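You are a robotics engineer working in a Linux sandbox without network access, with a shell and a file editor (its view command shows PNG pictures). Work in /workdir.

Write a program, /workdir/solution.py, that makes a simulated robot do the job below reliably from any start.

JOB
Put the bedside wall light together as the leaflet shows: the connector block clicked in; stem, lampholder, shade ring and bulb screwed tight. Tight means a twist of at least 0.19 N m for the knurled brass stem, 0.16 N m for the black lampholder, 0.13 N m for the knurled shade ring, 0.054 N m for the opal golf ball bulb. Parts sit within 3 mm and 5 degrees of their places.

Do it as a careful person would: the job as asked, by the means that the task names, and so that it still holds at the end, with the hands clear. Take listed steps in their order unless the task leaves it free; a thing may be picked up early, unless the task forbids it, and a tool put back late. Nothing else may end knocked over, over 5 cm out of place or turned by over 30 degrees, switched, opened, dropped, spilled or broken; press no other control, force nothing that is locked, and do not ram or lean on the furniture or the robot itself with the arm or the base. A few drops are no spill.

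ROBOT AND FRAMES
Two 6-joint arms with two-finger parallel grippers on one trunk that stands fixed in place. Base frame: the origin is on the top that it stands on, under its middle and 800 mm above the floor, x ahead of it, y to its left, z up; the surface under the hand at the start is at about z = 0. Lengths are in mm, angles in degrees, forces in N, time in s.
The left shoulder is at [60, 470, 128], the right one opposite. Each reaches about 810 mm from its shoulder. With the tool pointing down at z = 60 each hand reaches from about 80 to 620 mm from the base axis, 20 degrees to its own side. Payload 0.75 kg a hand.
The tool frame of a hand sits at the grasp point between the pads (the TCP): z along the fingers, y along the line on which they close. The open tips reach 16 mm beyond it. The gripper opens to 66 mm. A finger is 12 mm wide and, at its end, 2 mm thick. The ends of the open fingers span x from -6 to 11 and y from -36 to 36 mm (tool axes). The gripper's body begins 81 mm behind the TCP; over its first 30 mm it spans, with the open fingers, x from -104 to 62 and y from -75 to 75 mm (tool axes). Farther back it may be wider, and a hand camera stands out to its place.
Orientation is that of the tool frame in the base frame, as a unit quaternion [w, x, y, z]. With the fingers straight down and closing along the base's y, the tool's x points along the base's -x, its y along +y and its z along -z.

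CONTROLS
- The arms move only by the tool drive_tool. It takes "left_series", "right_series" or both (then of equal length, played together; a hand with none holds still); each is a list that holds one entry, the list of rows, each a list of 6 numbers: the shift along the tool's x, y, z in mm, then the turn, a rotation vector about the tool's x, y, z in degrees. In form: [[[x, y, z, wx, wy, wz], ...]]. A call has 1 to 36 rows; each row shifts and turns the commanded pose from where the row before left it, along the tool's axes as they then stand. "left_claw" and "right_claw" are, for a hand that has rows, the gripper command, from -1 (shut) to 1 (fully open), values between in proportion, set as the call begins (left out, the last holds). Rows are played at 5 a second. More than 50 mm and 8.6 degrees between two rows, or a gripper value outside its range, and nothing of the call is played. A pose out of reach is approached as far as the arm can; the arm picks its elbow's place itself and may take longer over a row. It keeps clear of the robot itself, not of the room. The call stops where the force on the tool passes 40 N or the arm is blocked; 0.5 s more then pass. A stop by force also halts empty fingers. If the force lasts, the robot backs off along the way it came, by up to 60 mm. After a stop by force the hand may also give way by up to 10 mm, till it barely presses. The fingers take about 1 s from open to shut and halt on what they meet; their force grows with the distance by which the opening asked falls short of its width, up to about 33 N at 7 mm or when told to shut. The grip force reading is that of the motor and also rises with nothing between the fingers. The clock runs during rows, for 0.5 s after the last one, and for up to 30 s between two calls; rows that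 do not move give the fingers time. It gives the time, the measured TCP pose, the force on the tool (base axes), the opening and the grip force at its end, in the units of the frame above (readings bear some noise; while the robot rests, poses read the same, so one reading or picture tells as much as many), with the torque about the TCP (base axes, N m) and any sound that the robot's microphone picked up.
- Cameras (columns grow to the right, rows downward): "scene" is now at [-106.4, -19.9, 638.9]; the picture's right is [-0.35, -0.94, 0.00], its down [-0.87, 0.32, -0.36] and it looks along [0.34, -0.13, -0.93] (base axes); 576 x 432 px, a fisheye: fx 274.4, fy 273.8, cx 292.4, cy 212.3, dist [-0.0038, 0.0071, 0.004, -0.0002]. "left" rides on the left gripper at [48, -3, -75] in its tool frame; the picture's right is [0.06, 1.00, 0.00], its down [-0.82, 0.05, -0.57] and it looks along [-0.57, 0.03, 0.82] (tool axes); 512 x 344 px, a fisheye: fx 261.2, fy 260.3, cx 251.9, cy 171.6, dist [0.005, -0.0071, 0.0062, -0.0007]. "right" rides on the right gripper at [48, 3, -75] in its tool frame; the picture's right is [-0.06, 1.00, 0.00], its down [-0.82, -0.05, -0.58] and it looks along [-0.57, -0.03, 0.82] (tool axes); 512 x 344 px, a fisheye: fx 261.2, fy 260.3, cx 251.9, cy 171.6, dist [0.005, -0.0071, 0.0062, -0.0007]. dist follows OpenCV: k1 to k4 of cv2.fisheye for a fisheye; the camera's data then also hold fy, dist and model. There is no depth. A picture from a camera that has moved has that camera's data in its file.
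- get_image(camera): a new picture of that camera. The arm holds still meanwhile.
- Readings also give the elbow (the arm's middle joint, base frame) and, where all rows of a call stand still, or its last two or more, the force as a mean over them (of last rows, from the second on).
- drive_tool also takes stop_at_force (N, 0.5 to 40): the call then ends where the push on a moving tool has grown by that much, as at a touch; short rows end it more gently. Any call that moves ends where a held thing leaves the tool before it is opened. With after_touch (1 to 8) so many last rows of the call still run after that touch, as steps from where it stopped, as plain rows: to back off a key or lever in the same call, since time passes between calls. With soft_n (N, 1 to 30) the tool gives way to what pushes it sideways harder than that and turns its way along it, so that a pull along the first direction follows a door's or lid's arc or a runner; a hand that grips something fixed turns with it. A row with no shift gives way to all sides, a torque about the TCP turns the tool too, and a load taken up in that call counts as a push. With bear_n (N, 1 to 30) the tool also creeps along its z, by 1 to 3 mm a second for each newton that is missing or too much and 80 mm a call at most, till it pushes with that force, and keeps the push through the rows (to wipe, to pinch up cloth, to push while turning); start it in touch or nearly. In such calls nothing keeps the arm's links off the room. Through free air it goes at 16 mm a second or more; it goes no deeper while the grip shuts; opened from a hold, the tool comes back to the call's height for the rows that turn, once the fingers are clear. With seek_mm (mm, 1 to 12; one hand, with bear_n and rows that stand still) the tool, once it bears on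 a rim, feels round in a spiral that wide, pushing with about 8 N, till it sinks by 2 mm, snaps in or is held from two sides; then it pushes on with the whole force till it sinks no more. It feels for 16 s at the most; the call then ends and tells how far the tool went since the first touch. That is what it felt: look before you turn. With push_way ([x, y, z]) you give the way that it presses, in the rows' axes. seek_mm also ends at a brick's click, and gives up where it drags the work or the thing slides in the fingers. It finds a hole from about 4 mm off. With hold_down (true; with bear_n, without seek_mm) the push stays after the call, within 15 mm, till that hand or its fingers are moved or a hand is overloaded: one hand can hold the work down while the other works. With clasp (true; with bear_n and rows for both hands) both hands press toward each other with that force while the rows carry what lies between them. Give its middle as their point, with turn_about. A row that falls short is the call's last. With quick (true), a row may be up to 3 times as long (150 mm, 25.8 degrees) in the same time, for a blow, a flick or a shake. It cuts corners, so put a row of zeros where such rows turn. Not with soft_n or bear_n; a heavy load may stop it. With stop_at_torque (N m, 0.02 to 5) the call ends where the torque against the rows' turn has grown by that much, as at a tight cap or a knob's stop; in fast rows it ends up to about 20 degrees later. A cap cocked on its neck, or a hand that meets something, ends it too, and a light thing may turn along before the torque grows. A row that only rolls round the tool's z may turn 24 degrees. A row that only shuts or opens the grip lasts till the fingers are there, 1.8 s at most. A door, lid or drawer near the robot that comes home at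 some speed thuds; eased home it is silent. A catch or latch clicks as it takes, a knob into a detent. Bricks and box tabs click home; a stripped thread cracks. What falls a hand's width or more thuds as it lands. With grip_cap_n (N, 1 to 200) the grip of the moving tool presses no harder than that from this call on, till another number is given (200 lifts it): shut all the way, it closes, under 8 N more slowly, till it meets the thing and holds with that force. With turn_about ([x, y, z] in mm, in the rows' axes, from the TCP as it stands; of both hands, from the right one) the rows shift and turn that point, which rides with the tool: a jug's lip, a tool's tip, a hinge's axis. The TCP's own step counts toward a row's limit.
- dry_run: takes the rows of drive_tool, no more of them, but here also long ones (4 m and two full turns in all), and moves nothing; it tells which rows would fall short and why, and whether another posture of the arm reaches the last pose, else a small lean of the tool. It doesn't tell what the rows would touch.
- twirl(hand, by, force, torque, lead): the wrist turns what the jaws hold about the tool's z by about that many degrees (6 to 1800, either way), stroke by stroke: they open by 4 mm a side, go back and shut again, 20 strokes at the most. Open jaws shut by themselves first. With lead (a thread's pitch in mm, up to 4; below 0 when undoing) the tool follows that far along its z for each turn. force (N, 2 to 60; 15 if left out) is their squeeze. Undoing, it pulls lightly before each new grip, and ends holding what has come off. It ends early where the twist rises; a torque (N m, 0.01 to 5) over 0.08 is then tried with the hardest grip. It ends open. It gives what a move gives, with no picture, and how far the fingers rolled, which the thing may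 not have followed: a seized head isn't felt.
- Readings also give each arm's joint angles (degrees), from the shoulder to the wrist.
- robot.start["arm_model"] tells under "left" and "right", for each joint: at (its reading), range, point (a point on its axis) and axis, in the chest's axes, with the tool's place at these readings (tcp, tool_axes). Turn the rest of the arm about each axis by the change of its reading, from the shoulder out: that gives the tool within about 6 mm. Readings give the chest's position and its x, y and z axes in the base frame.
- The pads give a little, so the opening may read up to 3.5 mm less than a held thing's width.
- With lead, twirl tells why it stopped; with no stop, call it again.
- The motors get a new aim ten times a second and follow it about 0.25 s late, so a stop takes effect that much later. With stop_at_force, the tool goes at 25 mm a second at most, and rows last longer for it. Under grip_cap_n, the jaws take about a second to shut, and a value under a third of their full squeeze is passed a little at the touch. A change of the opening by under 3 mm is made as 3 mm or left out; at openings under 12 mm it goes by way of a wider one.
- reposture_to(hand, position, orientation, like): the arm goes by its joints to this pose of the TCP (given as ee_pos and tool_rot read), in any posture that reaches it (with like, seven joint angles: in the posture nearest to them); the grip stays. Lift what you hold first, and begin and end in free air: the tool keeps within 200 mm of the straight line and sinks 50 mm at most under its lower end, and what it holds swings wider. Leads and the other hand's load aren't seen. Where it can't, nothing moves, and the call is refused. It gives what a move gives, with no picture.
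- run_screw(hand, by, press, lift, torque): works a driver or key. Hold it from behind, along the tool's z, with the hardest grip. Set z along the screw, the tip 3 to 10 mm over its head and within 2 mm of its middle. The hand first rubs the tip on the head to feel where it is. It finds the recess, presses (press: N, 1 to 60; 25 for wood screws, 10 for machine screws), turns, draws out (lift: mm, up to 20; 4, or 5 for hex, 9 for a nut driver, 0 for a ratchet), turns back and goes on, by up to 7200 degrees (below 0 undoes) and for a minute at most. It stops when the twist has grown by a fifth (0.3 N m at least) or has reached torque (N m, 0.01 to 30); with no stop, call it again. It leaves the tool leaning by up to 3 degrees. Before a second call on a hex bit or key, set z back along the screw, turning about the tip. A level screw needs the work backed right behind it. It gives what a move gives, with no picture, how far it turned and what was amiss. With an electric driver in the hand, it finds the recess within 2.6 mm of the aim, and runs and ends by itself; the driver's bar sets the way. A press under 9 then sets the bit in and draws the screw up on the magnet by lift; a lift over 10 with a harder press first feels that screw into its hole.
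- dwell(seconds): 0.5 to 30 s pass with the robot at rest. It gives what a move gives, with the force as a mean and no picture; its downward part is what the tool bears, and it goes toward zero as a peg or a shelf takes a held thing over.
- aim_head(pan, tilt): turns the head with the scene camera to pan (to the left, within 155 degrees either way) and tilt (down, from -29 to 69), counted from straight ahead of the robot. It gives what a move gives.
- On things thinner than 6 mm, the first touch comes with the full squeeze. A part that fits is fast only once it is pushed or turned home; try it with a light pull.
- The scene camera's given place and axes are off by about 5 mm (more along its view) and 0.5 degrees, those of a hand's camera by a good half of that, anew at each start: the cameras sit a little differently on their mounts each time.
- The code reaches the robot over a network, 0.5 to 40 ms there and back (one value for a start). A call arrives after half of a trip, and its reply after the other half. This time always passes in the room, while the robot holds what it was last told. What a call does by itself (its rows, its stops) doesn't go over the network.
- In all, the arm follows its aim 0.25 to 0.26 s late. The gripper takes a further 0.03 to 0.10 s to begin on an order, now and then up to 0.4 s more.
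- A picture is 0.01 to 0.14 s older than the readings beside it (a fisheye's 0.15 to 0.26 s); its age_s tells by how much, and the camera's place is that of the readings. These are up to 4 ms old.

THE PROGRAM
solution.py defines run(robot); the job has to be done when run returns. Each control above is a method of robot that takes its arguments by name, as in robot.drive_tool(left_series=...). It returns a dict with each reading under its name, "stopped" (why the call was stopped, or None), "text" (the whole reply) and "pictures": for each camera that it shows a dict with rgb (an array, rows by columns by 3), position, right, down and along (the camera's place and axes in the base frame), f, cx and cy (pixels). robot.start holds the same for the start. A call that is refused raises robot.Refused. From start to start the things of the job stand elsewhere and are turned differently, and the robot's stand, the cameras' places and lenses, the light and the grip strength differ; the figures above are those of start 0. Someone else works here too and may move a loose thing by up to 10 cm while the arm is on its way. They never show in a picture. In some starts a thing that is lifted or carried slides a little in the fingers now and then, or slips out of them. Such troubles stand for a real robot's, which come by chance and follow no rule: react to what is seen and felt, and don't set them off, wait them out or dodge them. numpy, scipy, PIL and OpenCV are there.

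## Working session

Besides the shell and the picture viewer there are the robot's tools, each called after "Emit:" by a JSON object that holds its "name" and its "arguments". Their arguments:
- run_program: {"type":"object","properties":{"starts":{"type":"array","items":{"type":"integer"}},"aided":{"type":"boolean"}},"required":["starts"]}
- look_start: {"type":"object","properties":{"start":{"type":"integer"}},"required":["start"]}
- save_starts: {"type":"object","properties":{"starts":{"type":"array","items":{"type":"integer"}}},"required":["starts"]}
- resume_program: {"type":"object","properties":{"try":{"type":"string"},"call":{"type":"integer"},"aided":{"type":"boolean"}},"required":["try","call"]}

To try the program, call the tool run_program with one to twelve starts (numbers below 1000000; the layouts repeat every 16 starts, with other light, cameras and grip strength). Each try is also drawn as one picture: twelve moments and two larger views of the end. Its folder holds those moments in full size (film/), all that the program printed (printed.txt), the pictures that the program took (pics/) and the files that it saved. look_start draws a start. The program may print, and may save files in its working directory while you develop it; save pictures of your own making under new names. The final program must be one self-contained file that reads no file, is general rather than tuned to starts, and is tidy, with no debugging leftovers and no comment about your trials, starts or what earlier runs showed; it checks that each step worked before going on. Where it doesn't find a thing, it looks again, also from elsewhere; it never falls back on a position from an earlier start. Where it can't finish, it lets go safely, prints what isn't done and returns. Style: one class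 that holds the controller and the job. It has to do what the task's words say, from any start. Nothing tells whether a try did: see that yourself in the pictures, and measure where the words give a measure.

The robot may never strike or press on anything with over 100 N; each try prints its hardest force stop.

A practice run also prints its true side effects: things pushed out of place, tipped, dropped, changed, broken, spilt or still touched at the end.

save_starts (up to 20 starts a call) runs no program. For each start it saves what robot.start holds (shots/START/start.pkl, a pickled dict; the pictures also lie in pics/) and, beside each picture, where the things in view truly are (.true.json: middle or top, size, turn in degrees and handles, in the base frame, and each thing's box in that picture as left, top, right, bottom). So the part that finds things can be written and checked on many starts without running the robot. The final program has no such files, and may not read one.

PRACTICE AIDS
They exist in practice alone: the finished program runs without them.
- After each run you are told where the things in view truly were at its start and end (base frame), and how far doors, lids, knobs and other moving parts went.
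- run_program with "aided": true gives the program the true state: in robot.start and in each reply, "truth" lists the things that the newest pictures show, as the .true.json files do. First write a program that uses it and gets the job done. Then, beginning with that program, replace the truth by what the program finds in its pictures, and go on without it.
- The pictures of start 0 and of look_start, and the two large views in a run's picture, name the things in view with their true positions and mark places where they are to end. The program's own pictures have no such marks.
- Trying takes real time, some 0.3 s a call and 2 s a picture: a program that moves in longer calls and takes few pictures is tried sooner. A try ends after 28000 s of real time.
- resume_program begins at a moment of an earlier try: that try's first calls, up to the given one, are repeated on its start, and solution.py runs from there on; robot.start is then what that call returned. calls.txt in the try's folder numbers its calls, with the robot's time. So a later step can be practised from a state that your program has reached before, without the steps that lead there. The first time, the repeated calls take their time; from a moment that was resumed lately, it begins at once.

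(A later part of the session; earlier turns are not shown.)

```bash
cd /workdir; cat src/f_sight.py src/g_search.py src/m_motion.py
```

```text
# ------------------------------------------------------------ hand cameras

SCATTER = np.array([.25, .25, .25, .07, .07, .07])


def hide_fingers(picture, mount, opening, border=7):
    points = finger_points(opening, np.arange(16, -90, -6.), 2, 4)
    picture.hidden[:] = 0
    for finger in np.rint(project(picture, apply(inv(mount), points))).astype(np.int32):
        for a, b in zip(finger, finger[1:]):
            cv2.fillConvexPoly(picture.hidden, cv2.convexHull(np.vstack([a, b])), 1)
    picture.hidden = cv2.dilate(picture.hidden, cv2.getStructuringElement(cv2.MORPH_ELLIPSE, (2 * border + 1,) * 2))


def hide_balls(picture, balls):
    centres = apply(inv(picture.pose), balls[:, :3])
    radii = picture.focal[0] * (1.3 * balls[:, 3] + 12) / np.linalg.norm(centres, axis=1)
    for (u, v), radius in zip(project(picture, centres), radii):
        cv2.circle(picture.hidden, (int(u), int(v)), int(radius), 1, -1)


def sight_lamp(arm, picture, solids, others):
    """Tells where a hand's picture was taken from, and learns the arm's faults from it."""
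    camera, slopes = camera_slopes(arm, picture.q)
    doubt = slopes @ arm.doubt @ slopes.T + np.diag(SCATTER ** 2)
    middle = apply(inv(camera), (0, 0, PLATE_TOP))
    lever = np.hstack([np.eye(3), np.radians(np.cross(np.eye(3), middle)).T])
    unsure = np.sqrt(np.linalg.eigvalsh(lever @ doubt @ lever.T)[-1]) * picture.focal[0] / np.linalg.norm(middle)
    root = np.linalg.cholesky(4 * doubt + np.diag(5 * SCATTER) ** 2)

    def sight(x):
        view = inv(camera @ twist(root @ x))
        return picture, solids, lambda x: inv(camera @ twist(root @ x)), [(body, view @ T) for body, T in others]

    picture.pose, starts, reaches = camera, [np.zeros(6)], (3, 2, 2)
    edges = visible_edges(picture, solids, inv(camera), sight(starts[0])[3])
    if len(edges) < 35 or np.linalg.norm(middle) > 330:
        return
    if unsure > 2:
        trials, reaches = np.random.default_rng(0).normal(size=(2500, 6)) * .6, (6, 4, 3, 2, 2)
        trials[len(trials) // 2] = 0
        scores = edge_scores(picture, edges, np.array([inv(camera @ twist(root @ x)) for x in trials]), 2.5)
        starts = trials[np.argsort(-scores)[:3]]
    fit = max((fit_edges([sight(x)], np.ones(6), reaches, x) for x in starts), key=lambda f: f.support)
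    if fit.share > .5 and fit.support > 25 and fit.x @ fit.x < 9:
        weight = np.linalg.inv(root).T @ fit.evidence @ np.linalg.inv(root)
        seen = camera @ twist(root @ fit.x)
        arm.sightings.append(Record(q=picture.q, camera=seen, weight=blurred(weight, SCATTER)))
        calibrate(arm)
        arm.sighted = np.all(np.diag(arm.doubt - np.linalg.inv(arm.prior[1]))[12:14] < -.5) or arm.sighted
        camera = true_tool(arm, picture.q) @ true_mount(arm)
        miss = np.linalg.solve(np.diag(SCATTER ** -2) + weight, weight @ untwist(inv(camera) @ seen))
        picture.pose = camera @ twist(miss)
    return fit


# --------------------------------------------------------------- searching

TABLE_TONES = np.array([.42, .15, .12])


def on_board(x, y, margin=0.):
    return (np.abs(x) < 140 - margin) & (np.abs(y) < 360 - margin)


def floor_pixels(picture, centre, half, spacing, height):
    """The pixels of a grid on a level plane; half counts its steps to each side of the centre."""
    x, y = np.mgrid[-half[0]:half[0] + 1, -half[1]:half[1] + 1] * spacing
    return project(picture, apply(inv(picture.pose), np.dstack([x + centre[0], y + centre[1], 0 * x + height])))


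def cast(points, eye, centre, half, spacing, height):
    """The shape that a body covers on that grid, as seen from the eye."""
    points, half = points[points[:, 2] < eye[2] - 20], np.array(half)
    at = eye[:2] + (points[:, :2] - eye[:2]) * (eye[2] - height) / (eye[2] - points[:, 2:])
    at = np.rint((at - centre) / spacing).astype(int) + half
    shape = np.zeros(2 * half + 1, np.uint8)
    shape[tuple(at[np.all((at >= 0) & (at <= 2 * half), 1)].T)] = 1
    return cv2.morphologyEx(shape, cv2.MORPH_CLOSE, np.ones((3, 3), np.uint8))


def mat_tones(picture):
    """The tones of the mat, the least red thing on the board; where it is out of sight, the table tells them."""
    x, y = np.mgrid[-200:141:8, -560:381:8].reshape(2, -1)
    mat, table = on_board(x, y, 8) & ((np.abs(x) > 60) | (np.abs(y) > 95)), ~on_board(x, y, -20)
    pixels = project(picture, apply(inv(picture.pose), np.c_[x, y, MAT_TOP * mat]))
    tones, seen = sample(picture.tones, pixels), shown(picture, pixels)
    if np.sum(mat & seen) > 150:
        tones = tones[mat & seen]
        return np.median(tones[np.abs(tones[:, 1] - np.percentile(tones[:, 1], 25)) < .03], 0)
    return np.median(tones[table & seen | ~seen.any()], 0) - TABLE_TONES


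def tint_of(picture, colour):
    """How much each pixel looks like the colour, from -1 to 1; zero where the robot hides it."""
    limits = np.array(colour.limits, np.float32)
    sums = (picture.tones - np.float32(mat_tones(picture))) @ limits[:, :3].T + limits[:, 3]
    return np.clip(sums.min(-1), -1, 1) * (picture.hidden == 0)


def tint_view(picture, part, tint, known, *grid):
    """The tint on a level grid, but for what the known points cover."""
    pixels = floor_pixels(picture, *grid)
    view = sample(tint, pixels) * shown(picture, pixels)
    if part.colour is RUDDY:
        view = cv2.morphologyEx(view, cv2.MORPH_CLOSE, np.ones((int(8 / grid[2]) | 1,) * 2, np.uint8))
    covered = cv2.dilate(cast(known, picture.pose[:3, 3], *grid), None, iterations=round(2.5 / grid[2]))
    return np.where(covered > 0, np.minimum(view, 0), view)


def patches(picture, part, tint, known, centre, half):
    """The middles and half widths of the patches of the part's colour that are about large enough."""
    spacing, height = 2.5, 24
    half = (np.array(half) / spacing).astype(int)
    view = np.uint8(tint_view(picture, part, tint, known, centre, half, spacing, height) > 0)
    stats = cv2.connectedComponentsWithStats(cv2.morphologyEx(view, cv2.MORPH_OPEN, np.ones((3, 3), np.uint8)))[2][1:]
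    return [(np.r_[centre + spacing * (box[1::-1] + box[3:1:-1] / 2 - half), height], spacing * box[2:4].max() / 2)
            for box in stats if .2 < box[4] * (spacing / part.radius) ** 2 < 20 and box[2:4].max() * spacing < 260]


def slopes_of(image):
    return np.dstack(np.gradient(cv2.GaussianBlur(image, (0, 0), 1.2)))


def poses_on(picture, part, tint, known, centre, ground, reach):
    """The poses near the centre, best first, in which the part fills a patch of its colour to its outline."""
    spacing, height, eye = np.clip(part.radius / 20, 1.2, 3), ground + 12, picture.pose[:3, 3]
    half, steps = int((1.6 * part.radius + 6) / spacing), int(reach / spacing)
    grid = centre, [half + steps] * 2, spacing, height
    view, pixels = np.maximum(tint_view(picture, part, tint, known, *grid), -.4), floor_pixels(picture, *grid)
    slopes = slopes_of(sample(picture.tones, pixels) @ np.float32(part.colour.look[:3]))
    slopes *= (shown(picture, pixels) / (np.linalg.norm(slopes, axis=-1) + .015))[..., None]
    found = []
    for rest in part.rests + part.odd:
        yaws = range(0, 360, 15) if any(rest) else range(0, 180, 6)
        for yaw in [0] if part.round and rest[1] % 180 == 0 else yaws:
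            T = resting(part, rest, yaw, *centre, ground)
            body = np.float32(cast(apply(T, part.skin), eye, centre, [half] * 2, spacing, height))
            rim, outline = cv2.dilate(body, None, iterations=int(5 / spacing) + 1) - body, slopes_of(body)
            fills = (cv2.matchTemplate(view, body / (body.sum() + 1), cv2.TM_CCORR)
                     - cv2.matchTemplate(np.maximum(view, 0), rim / (rim.sum() + 1), cv2.TM_CCORR))
            outline /= np.linalg.norm(outline, axis=-1).sum() + 1
            scores = .35 * fills + .65 * cv2.matchTemplate(slopes, outline, cv2.TM_CCORR)
            at = np.array(np.unravel_index(np.argmax(scores), scores.shape))
            found.append(Record(score=scores.max(), rest=rest, yaw=yaw, pose=shift(*(at - steps) * spacing) @ T))
    return sorted(found, key=lambda f: -f.score)


def fit_part(part, pictures, T, spread, others, reaches=(5, 3, 2, 2)):
    """Fits a part's pose, which is near T, to pictures; others are the bodies that may hide it."""
    def sight(i, picture):
        view, slip = inv(picture.pose), slice(6 + 3 * i, 9 + 3 * i)
        return (picture, part.solids, lambda x: view @ shift(*x[slip]) @ nudged(part, T, x),
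                [(solids, view @ place) for solids, place in others])

    slips = [.4] * 3 * len(pictures) if len(pictures) > 1 else []
    fit = fit_edges([sight(*numbered) for numbered in enumerate(pictures)], np.r_[spread, slips], reaches)
    fit.pose = nudged(part, T, fit.x)
    return fit


def search(picture, part, known, others, grounds, near=None):
    """The places where the picture seems to show the part, best first: anywhere, or near a point.

    known holds points of other things of its colour, others are the bodies that may hide
    it, and grounds(x, y) is the height of what it would lie on.
    """
    tint, eye, found = tint_of(picture, part.colour), picture.pose[:3, 3], []
    if near is None:
        places = patches(picture, part, tint, known, (-10, -90), (185, 470))
    else:
        places = patches(picture, part, tint, known, near[:2], [part.radius + 110] * 2)
        places = [(near, part.radius)] + [place for place in places if np.linalg.norm(place[0] - near) > 25]
    for point, extent in places:
        for ground in (COVER_TOP, PLATE_TOP, MAT_TOP, 0):
            middle = (eye + (point - eye) * (eye[2] - ground - 12) / (eye[2] - point[2]))[:2]
            if grounds(*middle) >= ground:
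                break
        close = np.linalg.norm(eye - point) < 400
        guesses, fits = poses_on(picture, part, tint, known, middle, ground, 14 + max(0, extent - part.radius / 2)), []
        for guess in guesses:
            taken = [f.guess for f in fits if f.guess.rest == guess.rest]
            if guess.score > max(.2, guesses[0].score - .2) and len(taken) < 3 \
                    and all(abs(wrap(guess.yaw - other.yaw, 360 if part.round else 180)) > 40 for other in taken):
                spread = LOOSELY if close else (4, 4, 1, 2, 2, 10)
                fit = fit_part(part, [picture], guess.pose, spread, others, (6, 4, 3, 2) if close else (2, 1.5))
                fit.guess, fit.score = guess, (fit.share + guess.score) / 2
                fit.score -= (guess.rest in part.odd) * (.04 if close else .25)
                fits.append(fit)
        found += sorted(fits, key=lambda f: -f.score)[:1]
    return sorted(found, key=lambda f: -f.score)


def find_pattress(picture):
    """The likeliest pose of the bench in the base's frame, by the redness of oak, mat and table."""
    picture.pose, centre, spacing = picture.given, (330, 0), 4
    view = sample(picture.tones[..., 1], floor_pixels(picture, centre, (85, 130), spacing, 28))
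    view = np.clip(view - np.median(view), -.3, .3)
    x, y = np.mgrid[-30:31, -42:43] * spacing
    found = []
    for yaw in range(-45, 46, 3):
        u, v, _ = np.abs(np.dstack([x, y, 0 * x]) @ rot((0, 0, yaw))).transpose(2, 0, 1)
        shape = .37 * ((u < 45) & (v < 80)) - .22 * ((u < 23) & (v < 55))
        scores = cv2.matchTemplate(view, np.float32(shape), cv2.TM_CCOEFF_NORMED)
        at = np.array(np.unravel_index(np.argmax(scores), scores.shape))
        found.append((scores.max(), yaw, *(centre + spacing * (at - (55, 88)))))
    _, yaw, x, y = max(found)
    T = shift(x, y) @ turn(z=yaw)
    fit = fit_edges([(picture, BENCH[:3], lambda x: inv(picture.pose) @ T @ twist(x), ())],
                    (8, 8, .5, .1, .1, 3), (6, 4, 3, 2, 2))
    return T @ shift(*fit.x[:2]) @ turn(z=fit.x[5]) if fit.share > .5 else None


def clip_contrast(picture, side):
    """How clearly two clips show on one half of the plate, as a list that is empty where they are hidden."""
    total = 0.
    for y in CLIPS:
        pixels = floor_pixels(picture, (0, side * y), (10, 8), .5, PLATE_TOP + 1)
        if not shown(picture, pixels).all():
            return []
        across = sample(picture.tones[..., 0], pixels).mean(0)
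        total += np.ptp(across - np.linspace(across[0], across[-1], len(across)))
    return [total]


def demand(condition, trouble):
    """Breaks off the present step unless the condition holds."""
    if not condition:
        raise RuntimeError(trouble)


class Fitter:
    """Puts the wall light together."""

    def __init__(self, robot):
        self.robot = robot
        self.arms = [make_arm(robot.start, hand) for hand in ('left', 'right')]
        self.parts = make_parts()
        self.scenery, self.landmarks, self.sounds = [], BENCH, []
        self.note(robot.start)

    # -------------------------------------------------------------- motion

    def note(self, reply):
        self.reply = reply
        self.sounds.append(str(reply.get('heard', '')))
        for arm in self.arms:
            arm.q = read_joints(arm, reply)
            arm.opening, arm.force = reply[arm.hand + '_opening'], np.array(reply[arm.hand + '_wrist_force'])
            arm.twist = -np.dot(reply[arm.hand + '_moment'], read_pose(reply, arm.hand)[:3, 2])

    def send(self, arm, commands, opening=None, **options):
        """Plays commands for the joints as rows for the tool; tells whether all were played."""
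        arm.parked = False
        for first in range(0, len(commands), 36):
            aims = [forward(arm, q)[0] for q in [arm.command] + commands[first:first + 36]]
            call = {arm.hand + '_series': [[untwist(inv(a) @ b).tolist() for a, b in zip(aims, aims[1:])]]}
            if opening is not None:
                call[arm.hand + '_claw'] = float(np.clip(opening / 33 - 1, -1, 1))
            self.note(self.robot.drive_tool(**call, **options))
            if self.reply['stopped']:
                arm.command = arm.q.copy()
                return False
            arm.command = commands[first:first + 36][-1]
        return True

    def follow(self, arm, path, speed=1., still=1, free=True, **options):
        """Leads the joints along a path of angles, commanding each ahead by its lag."""
        ways, here, commands = play_of(arm, arm.q, arm.command), arm.q, []
        for q in paced(arm, [arm.q] + list(path), speed):
            ways = np.clip(ways + (q - here) / .04, -1, 1)
            last, ahead, here = (commands or [arm.command])[-1], q - lag(arm, q, ways), q
            commands += paced(arm, [last, ahead], 1.55, ease=False)
        done = self.send(arm, commands + commands[-1:] * still, **options)
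        if done and free:
            ways = np.where(np.abs(ways) == 1, ways, play_of(arm, arm.q, arm.command))
            arm.command = arm.command + .7 * (arm.q - lag(arm, arm.q, ways) - arm.command)
        return done

    def tool(self, arm):
        return true_tool(arm, arm.q)

    def other(self, arm):
        return self.arms[arm is self.arms[0]]

    def bodies(self, but=None):
        return [(part.solids, part.pose) for part in self.parts if part.pose is not None and part is not but]

    def obstacles(self, arm, but=None):
        return self.scenery + self.bodies(but) + [(MAST, arm.base)]

    def clearance(self, arm, path, bodies, hand):
        return gap(np.vstack([arm_balls(arm, q, hand) for q in path]), bodies)

    def route(self, arm, goal):
        """A free path to the goal: the straight one, or else one over higher or nearer places."""
        hand, other = hand_balls(arm.opening), self.other(arm)
        bodies = self.obstacles(arm, arm.held) + [([cluster(arm_balls(other, other.q, hand_balls(66)[::3]))], np.eye(4))]
        if arm.held:
            hand = np.vstack([hand, move_balls(arm.grip, arm.held.balls)])
        ends = [arm.q, goal]
        wanted = min(12, self.clearance(arm, ends, bodies, hand) - 1.5)

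        def raised(q, height):
            lifted = motor_angles(arm, shift(z=height) @ true_tool(arm, q))
            return lifted if slack(arm, lifted) > -5 and abs(lifted - q).max() < 90 else q - (0, height / 8, 0, 0, 0, 0)

        def level(height):
            return [raised(q, max(0, height - true_tool(arm, q)[2, 3])) for q in ends]

        vias = [[]] + [level(height) for height in (90, 120, 160, 200, 250, 290)]
        vias += [[a, mix * arm.home + (1 - mix) * (a + b) / 2, b] for mix in (.3, .6, 1) for a, b in vias[1::2]]
        found = []
        for via in vias:
            found.append((self.clearance(arm, paced(arm, [arm.q] + via + [goal], .6, ease=False), bodies, hand), via))
            if found[-1][0] > wanted:
                break
        room, via = max(found, key=lambda f: f[0])
        demand(room > min(wanted, 4) - 2, 'the arm has no free way')
        return via + [goal]

    def travel(self, arm, goal):
        self.park(self.other(arm))
        demand(self.follow(arm, self.route(arm, goal), .8 if arm.held else 1.3), 'the arm was stopped on its way')

    def park(self, arm):
        if not arm.parked:
            demand(self.follow(arm, self.route(arm, arm.home), 1.4), 'the arm was stopped on its way back')
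            arm.parked = True

    def slide(self, arm, goal, speed=.3, **options):
        """Moves the tool straight to a pose."""
        path = line(arm, self.tool(arm), goal)
        demand(slack(arm, path[-1]) > -4 and np.abs(np.diff([arm.q] + path, axis=0)).max() < 30, 'out of reach')
        return self.follow(arm, path, speed, **options)

    def settle(self, arm, goal, within=.7, tries=6, point=(0, 0, 0)):
        """Corrects the tool's pose till a point that rides with it is where the goal has it."""
        for _ in range(tries):
            miss = apply(self.tool(arm), point) - apply(goal, point)
            if np.linalg.norm(miss * (1, 1, .5)) < within and angle_between(self.tool(arm)[:3, 0], goal[:3, 0]) < 1.5:
                break
            demand(self.slide(arm, goal, .4), 'the hand met something')

    def spread(self, arm, opening):
        self.send(arm, [arm.command] * 4, opening, grip_cap_n=200)

    def shut(self, arm, squeeze):
        self.send(arm, [arm.command] * (8 if squeeze >= 8 else 14), 0, grip_cap_n=squeeze)
```

```bash
cd /workdir; cat src/n_look.py src/o_handle.py
```

```text
    # -------------------------------------------------------------- seeing

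    def aim_head(self, pan, tilt):
        self.note(self.robot.aim_head(pan=pan, tilt=tilt))
        self.note(self.robot.dwell(seconds=.5))

    def overview(self):
        """A picture from the head, with the arms out of its way."""
        for arm in self.arms:
            self.park(arm)
        picture = develop(self.robot.get_image(camera='scene')['pictures']['scene'])
        picture.pose = self.arms[0].base @ picture.given
        for arm in self.arms:
            hide_balls(picture, arm_balls(arm, arm.q, hand_balls(66)))
        if self.scenery:
            view = inv(picture.pose)
            others = [(solids, view @ T) for solids, T in self.bodies()]
            fit = fit_edges([(picture, BENCH[:3], lambda x: view @ twist(x), others)], (6, 6, 6, .5, .5, 1), (4, 3, 2, 2))
            picture.pose = inv(twist(fit.x)) @ picture.pose
        return picture

    def snap(self, arm):
        """A picture from a hand, with the place that it was taken from."""
        picture = develop(self.robot.get_image(camera=arm.hand)['pictures'][arm.hand])
        picture.q = backward(arm, picture.given @ inv(arm.mount))
        hide_fingers(picture, true_mount(arm), arm.opening)
        if arm.held:
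            arm.held.pose = true_tool(arm, picture.q) @ arm.grip
        sight_lamp(arm, picture, self.landmarks, self.bodies() + [(FIXTURES, np.eye(4))])
        return picture

    def viewpoint(self, arm, point, distance, yaws=range(-180, 180, 30), tilts=(0, 15, 30, 45), unlike=None):
        """The handiest free posture in which the hand's camera sees the point past the fingers, or None.

        unlike is the place of an earlier view that this one is to differ from.
        """
        toward = heading(apply(arm.base, arm.shoulder) - point)
        hand, bodies, choices = hand_balls(66), self.obstacles(arm), []
        for yaw, tilt in product(yaws, tilts):
            T = turn(z=toward) @ turn(y=tilt) @ turn(z=yaw - toward) @ pose(R=DOWN)
            T[:3, 3] = point - apply(T @ arm.mount, distance * unit((0, -.35, 1)))
            q, eye = motor_angles(arm, T), apply(T, arm.mount[:3, 3])
            if slack(arm, q) > 3:
                alike = 0 if unlike is None else max(0, 45 - angle_between(eye - point, unlike - point))
                choices.append((tilt / 12 + abs(q[5] - arm.q[5]) / 70 + abs(q[3]) / 40 + alike / 4, len(choices), q, eye))
        screens = [body for body in bodies if gap(np.r_[point, 0][None], [body]) > 18 and hasattr(body[0][0], 'edges')]
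        for _, _, q, eye in sorted(choices):
            if self.clearance(arm, [q], bodies, hand) > 15 \
                    and in_sight(point[None] - eye, [(solids, shift(*-eye) @ T) for solids, T in screens])[0]:
                return q
        return None

    def look_at(self, point, distance, arm=None, **options):
        """A picture of a point from the given arm, or else from the nearest one that can take it."""
        nearest = sorted(self.arms, key=lambda a: np.linalg.norm(apply(a.base, a.shoulder) - point) + 120 * a.parked)
        for scale, arm in product((1, 1.25, 1.6), [arm] if arm else nearest):
            q = self.viewpoint(arm, np.array(point, float), scale * distance, **options)
            if q is not None:
                self.travel(arm, q)
                return self.snap(arm)
        return None

    def find_bench(self):
        """Draws the arms in, and finds the pattress on its board with the head's camera."""
        for arm in self.arms:
            demand(self.follow(arm, [np.r_[arm.q[0], arm.home[1:5], arm.q[5]]], 1.3, opening=66), 'an arm is blocked')
        for pan, tilt in ((0, 60), (-25, 55), (25, 55), (0, 45)):
            self.aim_head(pan, tilt)
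            bench = find_pattress(self.overview())
            if bench is not None:
                break
        demand(bench is not None, 'the pattress is nowhere to be seen')
        for arm in self.arms:
            arm.base = inv(bench)
        self.scenery = KEEP_OUT + [(BENCH + FIXTURES, np.eye(4))]

    def learn_arms(self):
        """Looks at the pattress from several sides, which tells how each arm differs from its readings."""
        clips = {-1: [0], 1: [0]}
        for arm in self.arms[::-1]:
            views = [(0, (15, 30, 45)), (-70, (0, 10, 20, 35)), (70, (30, 40)), (140, (10, 25, 40)), (30, (45, 35)),
                     (90, (0, 10, 20, 35)), (-30, (40, 50)), (-110, (20, 35)), (110, (45, 55)), (50, (15, 25))]
            for yaw, tilts in views:
                picture = self.look_at((0, 0, PLATE_TOP), 190, arm, yaws=[-arm.side * yaw], tilts=tilts)
                for side in clips if picture and len(arm.sightings) > 1 else ():
                    clips[side] += clip_contrast(picture, side)
                if len(arm.sightings) >= 6:
                    break
            demand(len(arm.sightings) >= 4, f'the {arm.hand} hand can not make out the pattress')
        self.parts[0].seat[1, 3] *= max(clips, key=lambda side: np.mean(clips[side]))
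        self.landmarks = BENCH[1:]

    def track_lamp(self, arm):
        """Makes sure that the arm has seen the lamp since it was last touched."""
        for yaws in (range(-180, 180, 30), (60, 90, 120), (-60, -90, -120), (-30, 0, 30)):
            if not arm.sighted:
                self.look_at((0, 55 * arm.side, 32), 170, arm, yaws=yaws, tilts=(15, 30, 45, 60))
            if arm.sighted:
                return
            loosen(arm, 2.5)
        raise RuntimeError('the pattress can not be made out')

    def touched(self):
        for arm in self.arms:
            if arm.sighted:
                loosen(arm, 1.5)

    def ground(self, x, y):
        """The height of what a thing at x, y would lie on."""
        if self.parts[1].fitted and abs(x) < 28 and abs(y) < 60:
            return COVER_TOP
        return PLATE_TOP if abs(x) < 42 and abs(y) < 77 else MAT_TOP * on_board(x, y)

    def search(self, picture, part, near=None, settled=None):
        """Where a picture seems to show a part; settled are the parts whose poses are to be trusted."""
        settled = [p for p in (self.parts if settled is None else settled) if p is not part and p.pose is not None]
        known = [NIPPLE.skin(1.5)] + [apply(p.pose, p.skin) for p in settled if p.colour is part.colour]
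        others = [(p.solids, p.pose) for p in settled] + [([PATTRESS], np.eye(4))]
        return search(picture, part, np.vstack(known), others, self.ground, near)

    def survey(self):
        """Looks where the loose parts lie; one that doesn't show keeps the place where it was last seen."""
        picture, settled = self.overview(), [part for part in self.parts if part.fitted]
        for large in (True, False):
            loose = [part for part in self.parts if not part.fitted and (part.radius > 50) == large]
            finds = [(fit, part) for part in loose for fit in self.search(picture, part, settled=settled)]
            for part in loose:
                part.leads = []
            for fit, part in sorted(finds, key=lambda find: -find[0].score):
                middle = apply(fit.pose, part.middle)
                if fit.score > .35 and all(np.linalg.norm(middle - apply(p.pose, p.middle)) > 22 for p in settled):
                    part.leads.append(middle)
                    if len(part.leads) == 1 and fit.score > .56:
                        part.pose = fit.pose
                        settled.append(part)

    def fit_part(self, part, pictures, T, spread, reaches=(5, 3, 2, 2)):
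        return fit_part(part, pictures, T, spread, self.bodies(part) + [([PATTRESS], np.eye(4))], reaches)

    def locate(self, part, near):
        """Looks for a part near a point from two sides, and measures its pose; tells whether it is there."""
        distance, pictures = 125 + part.radius, []
        for _ in range(4):
            picture = self.look_at(near, distance, unlike=pictures[-1].pose[:3, 3] if pictures else None)
            finds = self.search(picture, part, near) if picture else []
            guesses = [fit.pose for fit in finds[:2] if fit.score > .45]
            if part.pose is not None and picture and np.linalg.norm(apply(part.pose, part.middle) - near) < 20:
                guesses += [fit.pose for fit in [self.fit_part(part, [picture], part.pose, LOOSELY)] if fit.share > .5]
            if not guesses:
                return False
            pictures, near = pictures[-1:] + [picture], apply(guesses[0], part.middle)
            fit = max((self.fit_part(part, pictures, T, LOOSELY) for T in guesses), key=lambda f: f.share)
            part.pose, near = fit.pose, apply(fit.pose, part.middle) if fit.share > .55 else near
            if len(pictures) == 2 and fit.share > .55:
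                part.pose = self.steadied(part, fit.pose)
                self.measure_neighbours(part, pictures)
                return True
        return False

    def steadied(self, part, T):
        """A measured pose, made exact where the part stands on the board."""
        if tilt_of(T) < 4 and abs(T[2, 3] - MAT_TOP) < 2.5 and on_board(*T[:2, 3], 8):
            middle = apply(T, part.middle)
            return pose((*middle[:2], (T[2, 3] + MAT_TOP) / 2), swing(T[:3, 2], UP) @ T[:3, :3])
        return squared(part, T)

    def measure_neighbours(self, part, pictures):
        for other in self.parts:
            if other is not part and not other.fitted and other.pose is not None \
                    and np.linalg.norm(other.pose[:3, 3] - part.pose[:3, 3]) < part.radius + other.radius + 50:
                fit = self.fit_part(other, pictures, other.pose, (4, 4, 2, 3, 3, 8), (6, 4, 3, 2))
                if fit.share > .55 and fit.support > 25:
                    other.pose = fit.pose

    def find(self, part):
        """Finds a part: where it was left, else where the head sees it, else by going over the bench."""
        if part.leads is None and self.locate(part, apply(part.pose, part.middle)):
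            return
        self.survey()
        places = part.leads[:3] + ([] if part.pose is None else [apply(part.pose, part.middle)])
        for i, near in enumerate(places):
            if all(np.linalg.norm(near - earlier) > 40 for earlier in places[:i]) and self.locate(part, near):
                return
        part.pose = None
        for y, x in product((-470, -320, -160, 0, 160, 310), (70, -90)):
            picture = self.look_at((x, y, 20), 250)
            for fit in self.search(picture, part)[:2] if picture else ():
                if fit.score > .5 and self.locate(part, apply(fit.pose, part.middle)):
                    return
        raise RuntimeError('it is nowhere to be seen')

    def measure_held(self, arm):
        """Finds how the held part sits in the fingers."""
        part, picture = arm.held, self.snap(arm)
        picture = Record(**{**vars(picture), 'pose': true_mount(arm)})
        fit = fit_part(part, [picture], arm.grip, (.8, .4, .8, .7, 1.5, .7), (), (3, 2, 2))
        if fit.share < .8:
            slid = max((fit_part(part, [picture], nudged(part, arm.grip, np.array([x, 0, z, 0, turned, 0])),
                                 (3, .5, 3, 1, 6, 1), (), (7, 5, 3, 2, 2))
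                        for x, z, turned in ((0, 0, 0), (0, 5, 0), (4, 0, 0), (-4, 0, 0), (0, 0, 10), (0, 0, -10))),
                       key=lambda f: f.support)
            if slid.share > fit.share + .15 and slid.support > fit.support + 4:
                fit = slid
        demand(fit.share > .25 or fit.count < 12, 'it has slid in the fingers')
        arm.grip = fit.pose
        part.pose = self.tool(arm) @ arm.grip
        return fit

    # ------------------------------------------------------------ planning

    def best_spin(self, arm, part, T, hold, rise, bodies):
        """How awkward it is at best to have the hand on the part at T, and the part's pose spun to suit."""
        choices, best = [], (np.inf, None)
        for spin in part.spins:
            tool, path = T @ spin @ hold.tool, []
            steps = (tool, tool @ shift(z=-BACK), shift(z=rise) @ tool, tool @ shift(z=-BACK / 2))
            for step in steps if tool[2, 2] < .1 and abs(tool[2, 1]) < .6 else ():
                q = motor_angles(arm, step)
                if slack(arm, q) < 1 or abs(q[3]) > 100 or abs(q[5]) > 165 or path and np.abs(q - path[0]).max() > 40:
                    break
                path.append(q)
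            if len(path) == len(steps):
                cramped = max(0, 15 - min(slack(arm, q) for q in path))
                cost = cramped / 4 + abs(path[0][3]) / 45 + abs(path[0][5]) / 120 + 6 * abs(tool[2, 1])
                choices.append((cost, len(choices), path, T @ spin))
        hand = hand_balls(min(hold.width + GAPE, 66))
        tips = np.r_[np.linalg.norm(hand[:, :3], axis=1) < hold.width / 2 + 26, np.zeros(10, bool)]
        for cost, _, path, spun in sorted(choices):
            if cost < best[0]:
                balls = np.array([arm_balls(arm, q, hand) for q in path])
                near, far = gap(np.vstack(balls[:, tips]), bodies, 8), gap(np.vstack(balls[:, ~tips]), bodies, 20)
                if near > 1 and far > 3:
                    best = min(best, (cost + (8 - near) / 4 + (20 - far) / 6, spun), key=lambda b: b[0])
        return best

    def narrow(self, moves, part, T, rise):
        """Those of the moves, best first, whose hold also serves with the part at T."""
        kept = []
        for move in moves:
            cost, spun = self.best_spin(move.arm, part, T, move.hold, rise, self.obstacles(move.arm, part))
            if spun is not None:
                kept.append(Record(arm=move.arm, hold=move.hold, cost=move.cost + cost, poses=move.poses + [spun]))
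        return sorted(kept, key=lambda move: move.cost)

    def free_places(self, part, rests):
        """Poses on the board with room round them, the nearest to the lamp's near side first."""
        bodies = self.bodies(part) + [(BENCH[1:] + FIXTURES, np.eye(4))]
        places = sorted(product((-105, -85, -50, 0, 50, 90), range(-300, 301, 25)),
                        key=lambda p: np.hypot(p[0] + 105, .6 * (p[1] - self.arms[0].base[1, 3])))
        for (x, y), rest in product(places, rests):
            for yaw in (90, 0, 180, 270) if any(rest) else (90,):
                T = resting(part, rest, yaw, x, y, MAT_TOP)
                balls = move_balls(T, part.balls)
                if on_board(*balls[:, :2].T, 12).all() and gap(balls, bodies) > 20:
                    yield T

    def choose_move(self, part):
        """The next move for a part: onto the lamp, or else to a place from where that can be done."""
        def moves(holds):
            return [Record(arm=arm, hold=hold, cost=hold.cost, poses=[]) for arm, hold in product(self.arms, holds)]

        fitters = self.narrow(moves(part.holds), part, part.seat, part.entry + HOVER)
        demand(fitters, 'no hand can bring it to its seat')
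        for move in self.narrow(fitters, part, part.pose, LIFT)[:1]:
            return Record(arm=move.arm, hold=move.hold, start=move.poses[1], end=move.poses[0], final=True)
        takers, found = self.narrow(moves(part.holds + part.spare), part, part.pose, LIFT)[:8], []
        demand(takers, 'no hand can take it where it lies')
        lying = [rest for rest in part.rests + part.odd if any(rest) and 180 not in rest]
        for rests, ready in (([(0, 0)] if (0, 0) in part.rests else part.rests[:1], True), (lying, False)):
            for T in islice(self.free_places(part, rests), 60):
                later = self.narrow(fitters[:4], part, T, LIFT) if ready else fitters
                for move in self.narrow(takers, part, T, LIFT)[:1] if later else ():
                    found.append((move.cost + later[0].cost, move))
                if len(found) >= 6:
                    break
            if found:
                move = min(found, key=lambda f: f[0])[1]
                return Record(arm=move.arm, hold=move.hold, start=move.poses[0], end=move.poses[1], final=False)
        raise RuntimeError('there is no place to put it down')

    # ------------------------------------------------------------ handling

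    def holding(self, arm):
        return -4 < arm.opening - arm.width < 2 and arm.opening > .8

    def check_hold(self, arm, moved=True):
        if not self.holding(arm):
            arm.held = None
            raise RuntimeError('it slipped out of the fingers')
        demand(moved, 'the hand met something')

    def confirm(self, arm, part, start):
        """Checks from close by that the part still lies at start, and gives that pose more exactly."""
        fit = self.fit_part(part, [self.snap(arm)], start, (3, 3, .6, 1, 1, 4), (6, 4, 3, 2))
        moved = np.linalg.norm(fit.x[:3])
        demand((fit.share > .4 or fit.count < 15) and moved < 6 and abs(fit.x[5]) < 8, 'it has been moved')
        part.pose = fit.pose
        return fit.pose, moved

    def pick(self, part, move):
        """Takes the part, lifts it, and measures how it sits in the fingers."""
        arm, hold, start = move.arm, move.hold, move.start
        self.travel(arm, motor_angles(arm, start @ hold.tool @ shift(z=-BACK)))
        start, _ = self.confirm(arm, part, start)
        above = shift(z=-min(BACK, np.ptp(apply(inv(hold.tool), part.skin)[:, 2]), 24))
        for _ in range(4):
            self.settle(arm, start @ hold.tool @ above, 1.2)
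            start, moved = self.confirm(arm, part, start)
            if moved < 1.5:
                break
        demand(moved < 1.5, 'it does not lie still')
        tool = start @ hold.tool
        if hold.width + GAPE < 63:
            self.spread(arm, hold.width + GAPE)
        demand(self.slide(arm, shift(z=.7) @ tool, .15), 'the fingers met something')
        demand(np.linalg.norm(self.tool(arm)[:3, 3] - tool[:3, 3]) < 3.5, 'the fingers met something')
        self.settle(arm, tool, .9, 4)
        self.shut(arm, part.squeeze)
        arm.width = hold.width
        demand(self.holding(arm), 'the fingers missed it')
        arm.held, arm.grip = part, inv(self.tool(arm)) @ start
        arm.grip = shift(y=-apply(arm.grip, inv(start)[:3] @ np.r_[tool[:3, 3], 1])[1]) @ arm.grip
        rise = max(LIFT, part.seat[2, 3] + part.entry + HOVER - start[2, 3]) if self.on_lamp(part) else LIFT
        self.check_hold(arm, self.slide(arm, shift(z=rise) @ self.tool(arm), .25))
        self.measure_held(arm)

    def carry(self, arm, T):
        """Brings the held part near a pose, and measures it there."""
        goal = motor_angles(arm, T @ inv(arm.grip))
        demand(slack(arm, goal) > -2, 'it sits badly in the fingers')
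        self.park(self.other(arm))
        self.check_hold(arm, self.follow(arm, self.route(arm, goal), .8))
        self.measure_held(arm)

    def hover(self, arm, T, within=.5):
        """Brings the held part's foot exactly to a pose."""
        self.settle(arm, T @ inv(arm.grip), within, 8, arm.grip[:3, 3])
        self.check_hold(arm)

    def lower(self, arm, T):
        """Lowers the held part toward a pose, and gives the pose that it gets to."""
        self.check_hold(arm, self.slide(arm, T @ inv(arm.grip), .1, free=False, still=2))
        arm.held.pose = self.tool(arm) @ arm.grip
        return arm.held.pose

    def release(self, arm, gape=GAPE):
        """Stops pressing, and opens the fingers."""
        self.follow(arm, [arm.q], free=False)
        self.spread(arm, min(arm.width + gape, 66))
        arm.held = None

    def withdraw(self, arm):
        """Draws the empty hand back along its fingers, or else upward."""
        for goal in (self.tool(arm) @ shift(z=-BACK), shift(z=BACK) @ self.tool(arm)):
            if slack(arm, motor_angles(arm, goal)) > -4:
                self.slide(arm, goal)
                break
        self.spread(arm, 66)

    def put_down(self, arm, T):
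        part = arm.held
        self.carry(arm, shift(z=LIFT) @ T)
        self.hover(arm, shift(z=6) @ T, 1.5)
        self.lower(arm, shift(z=-1.5) @ T)
        self.release(arm)
        self.withdraw(arm)
        part.pose, part.leads = pose(np.r_[part.pose[:2, 3], T[2, 3]], T[:3, :3]), None
```

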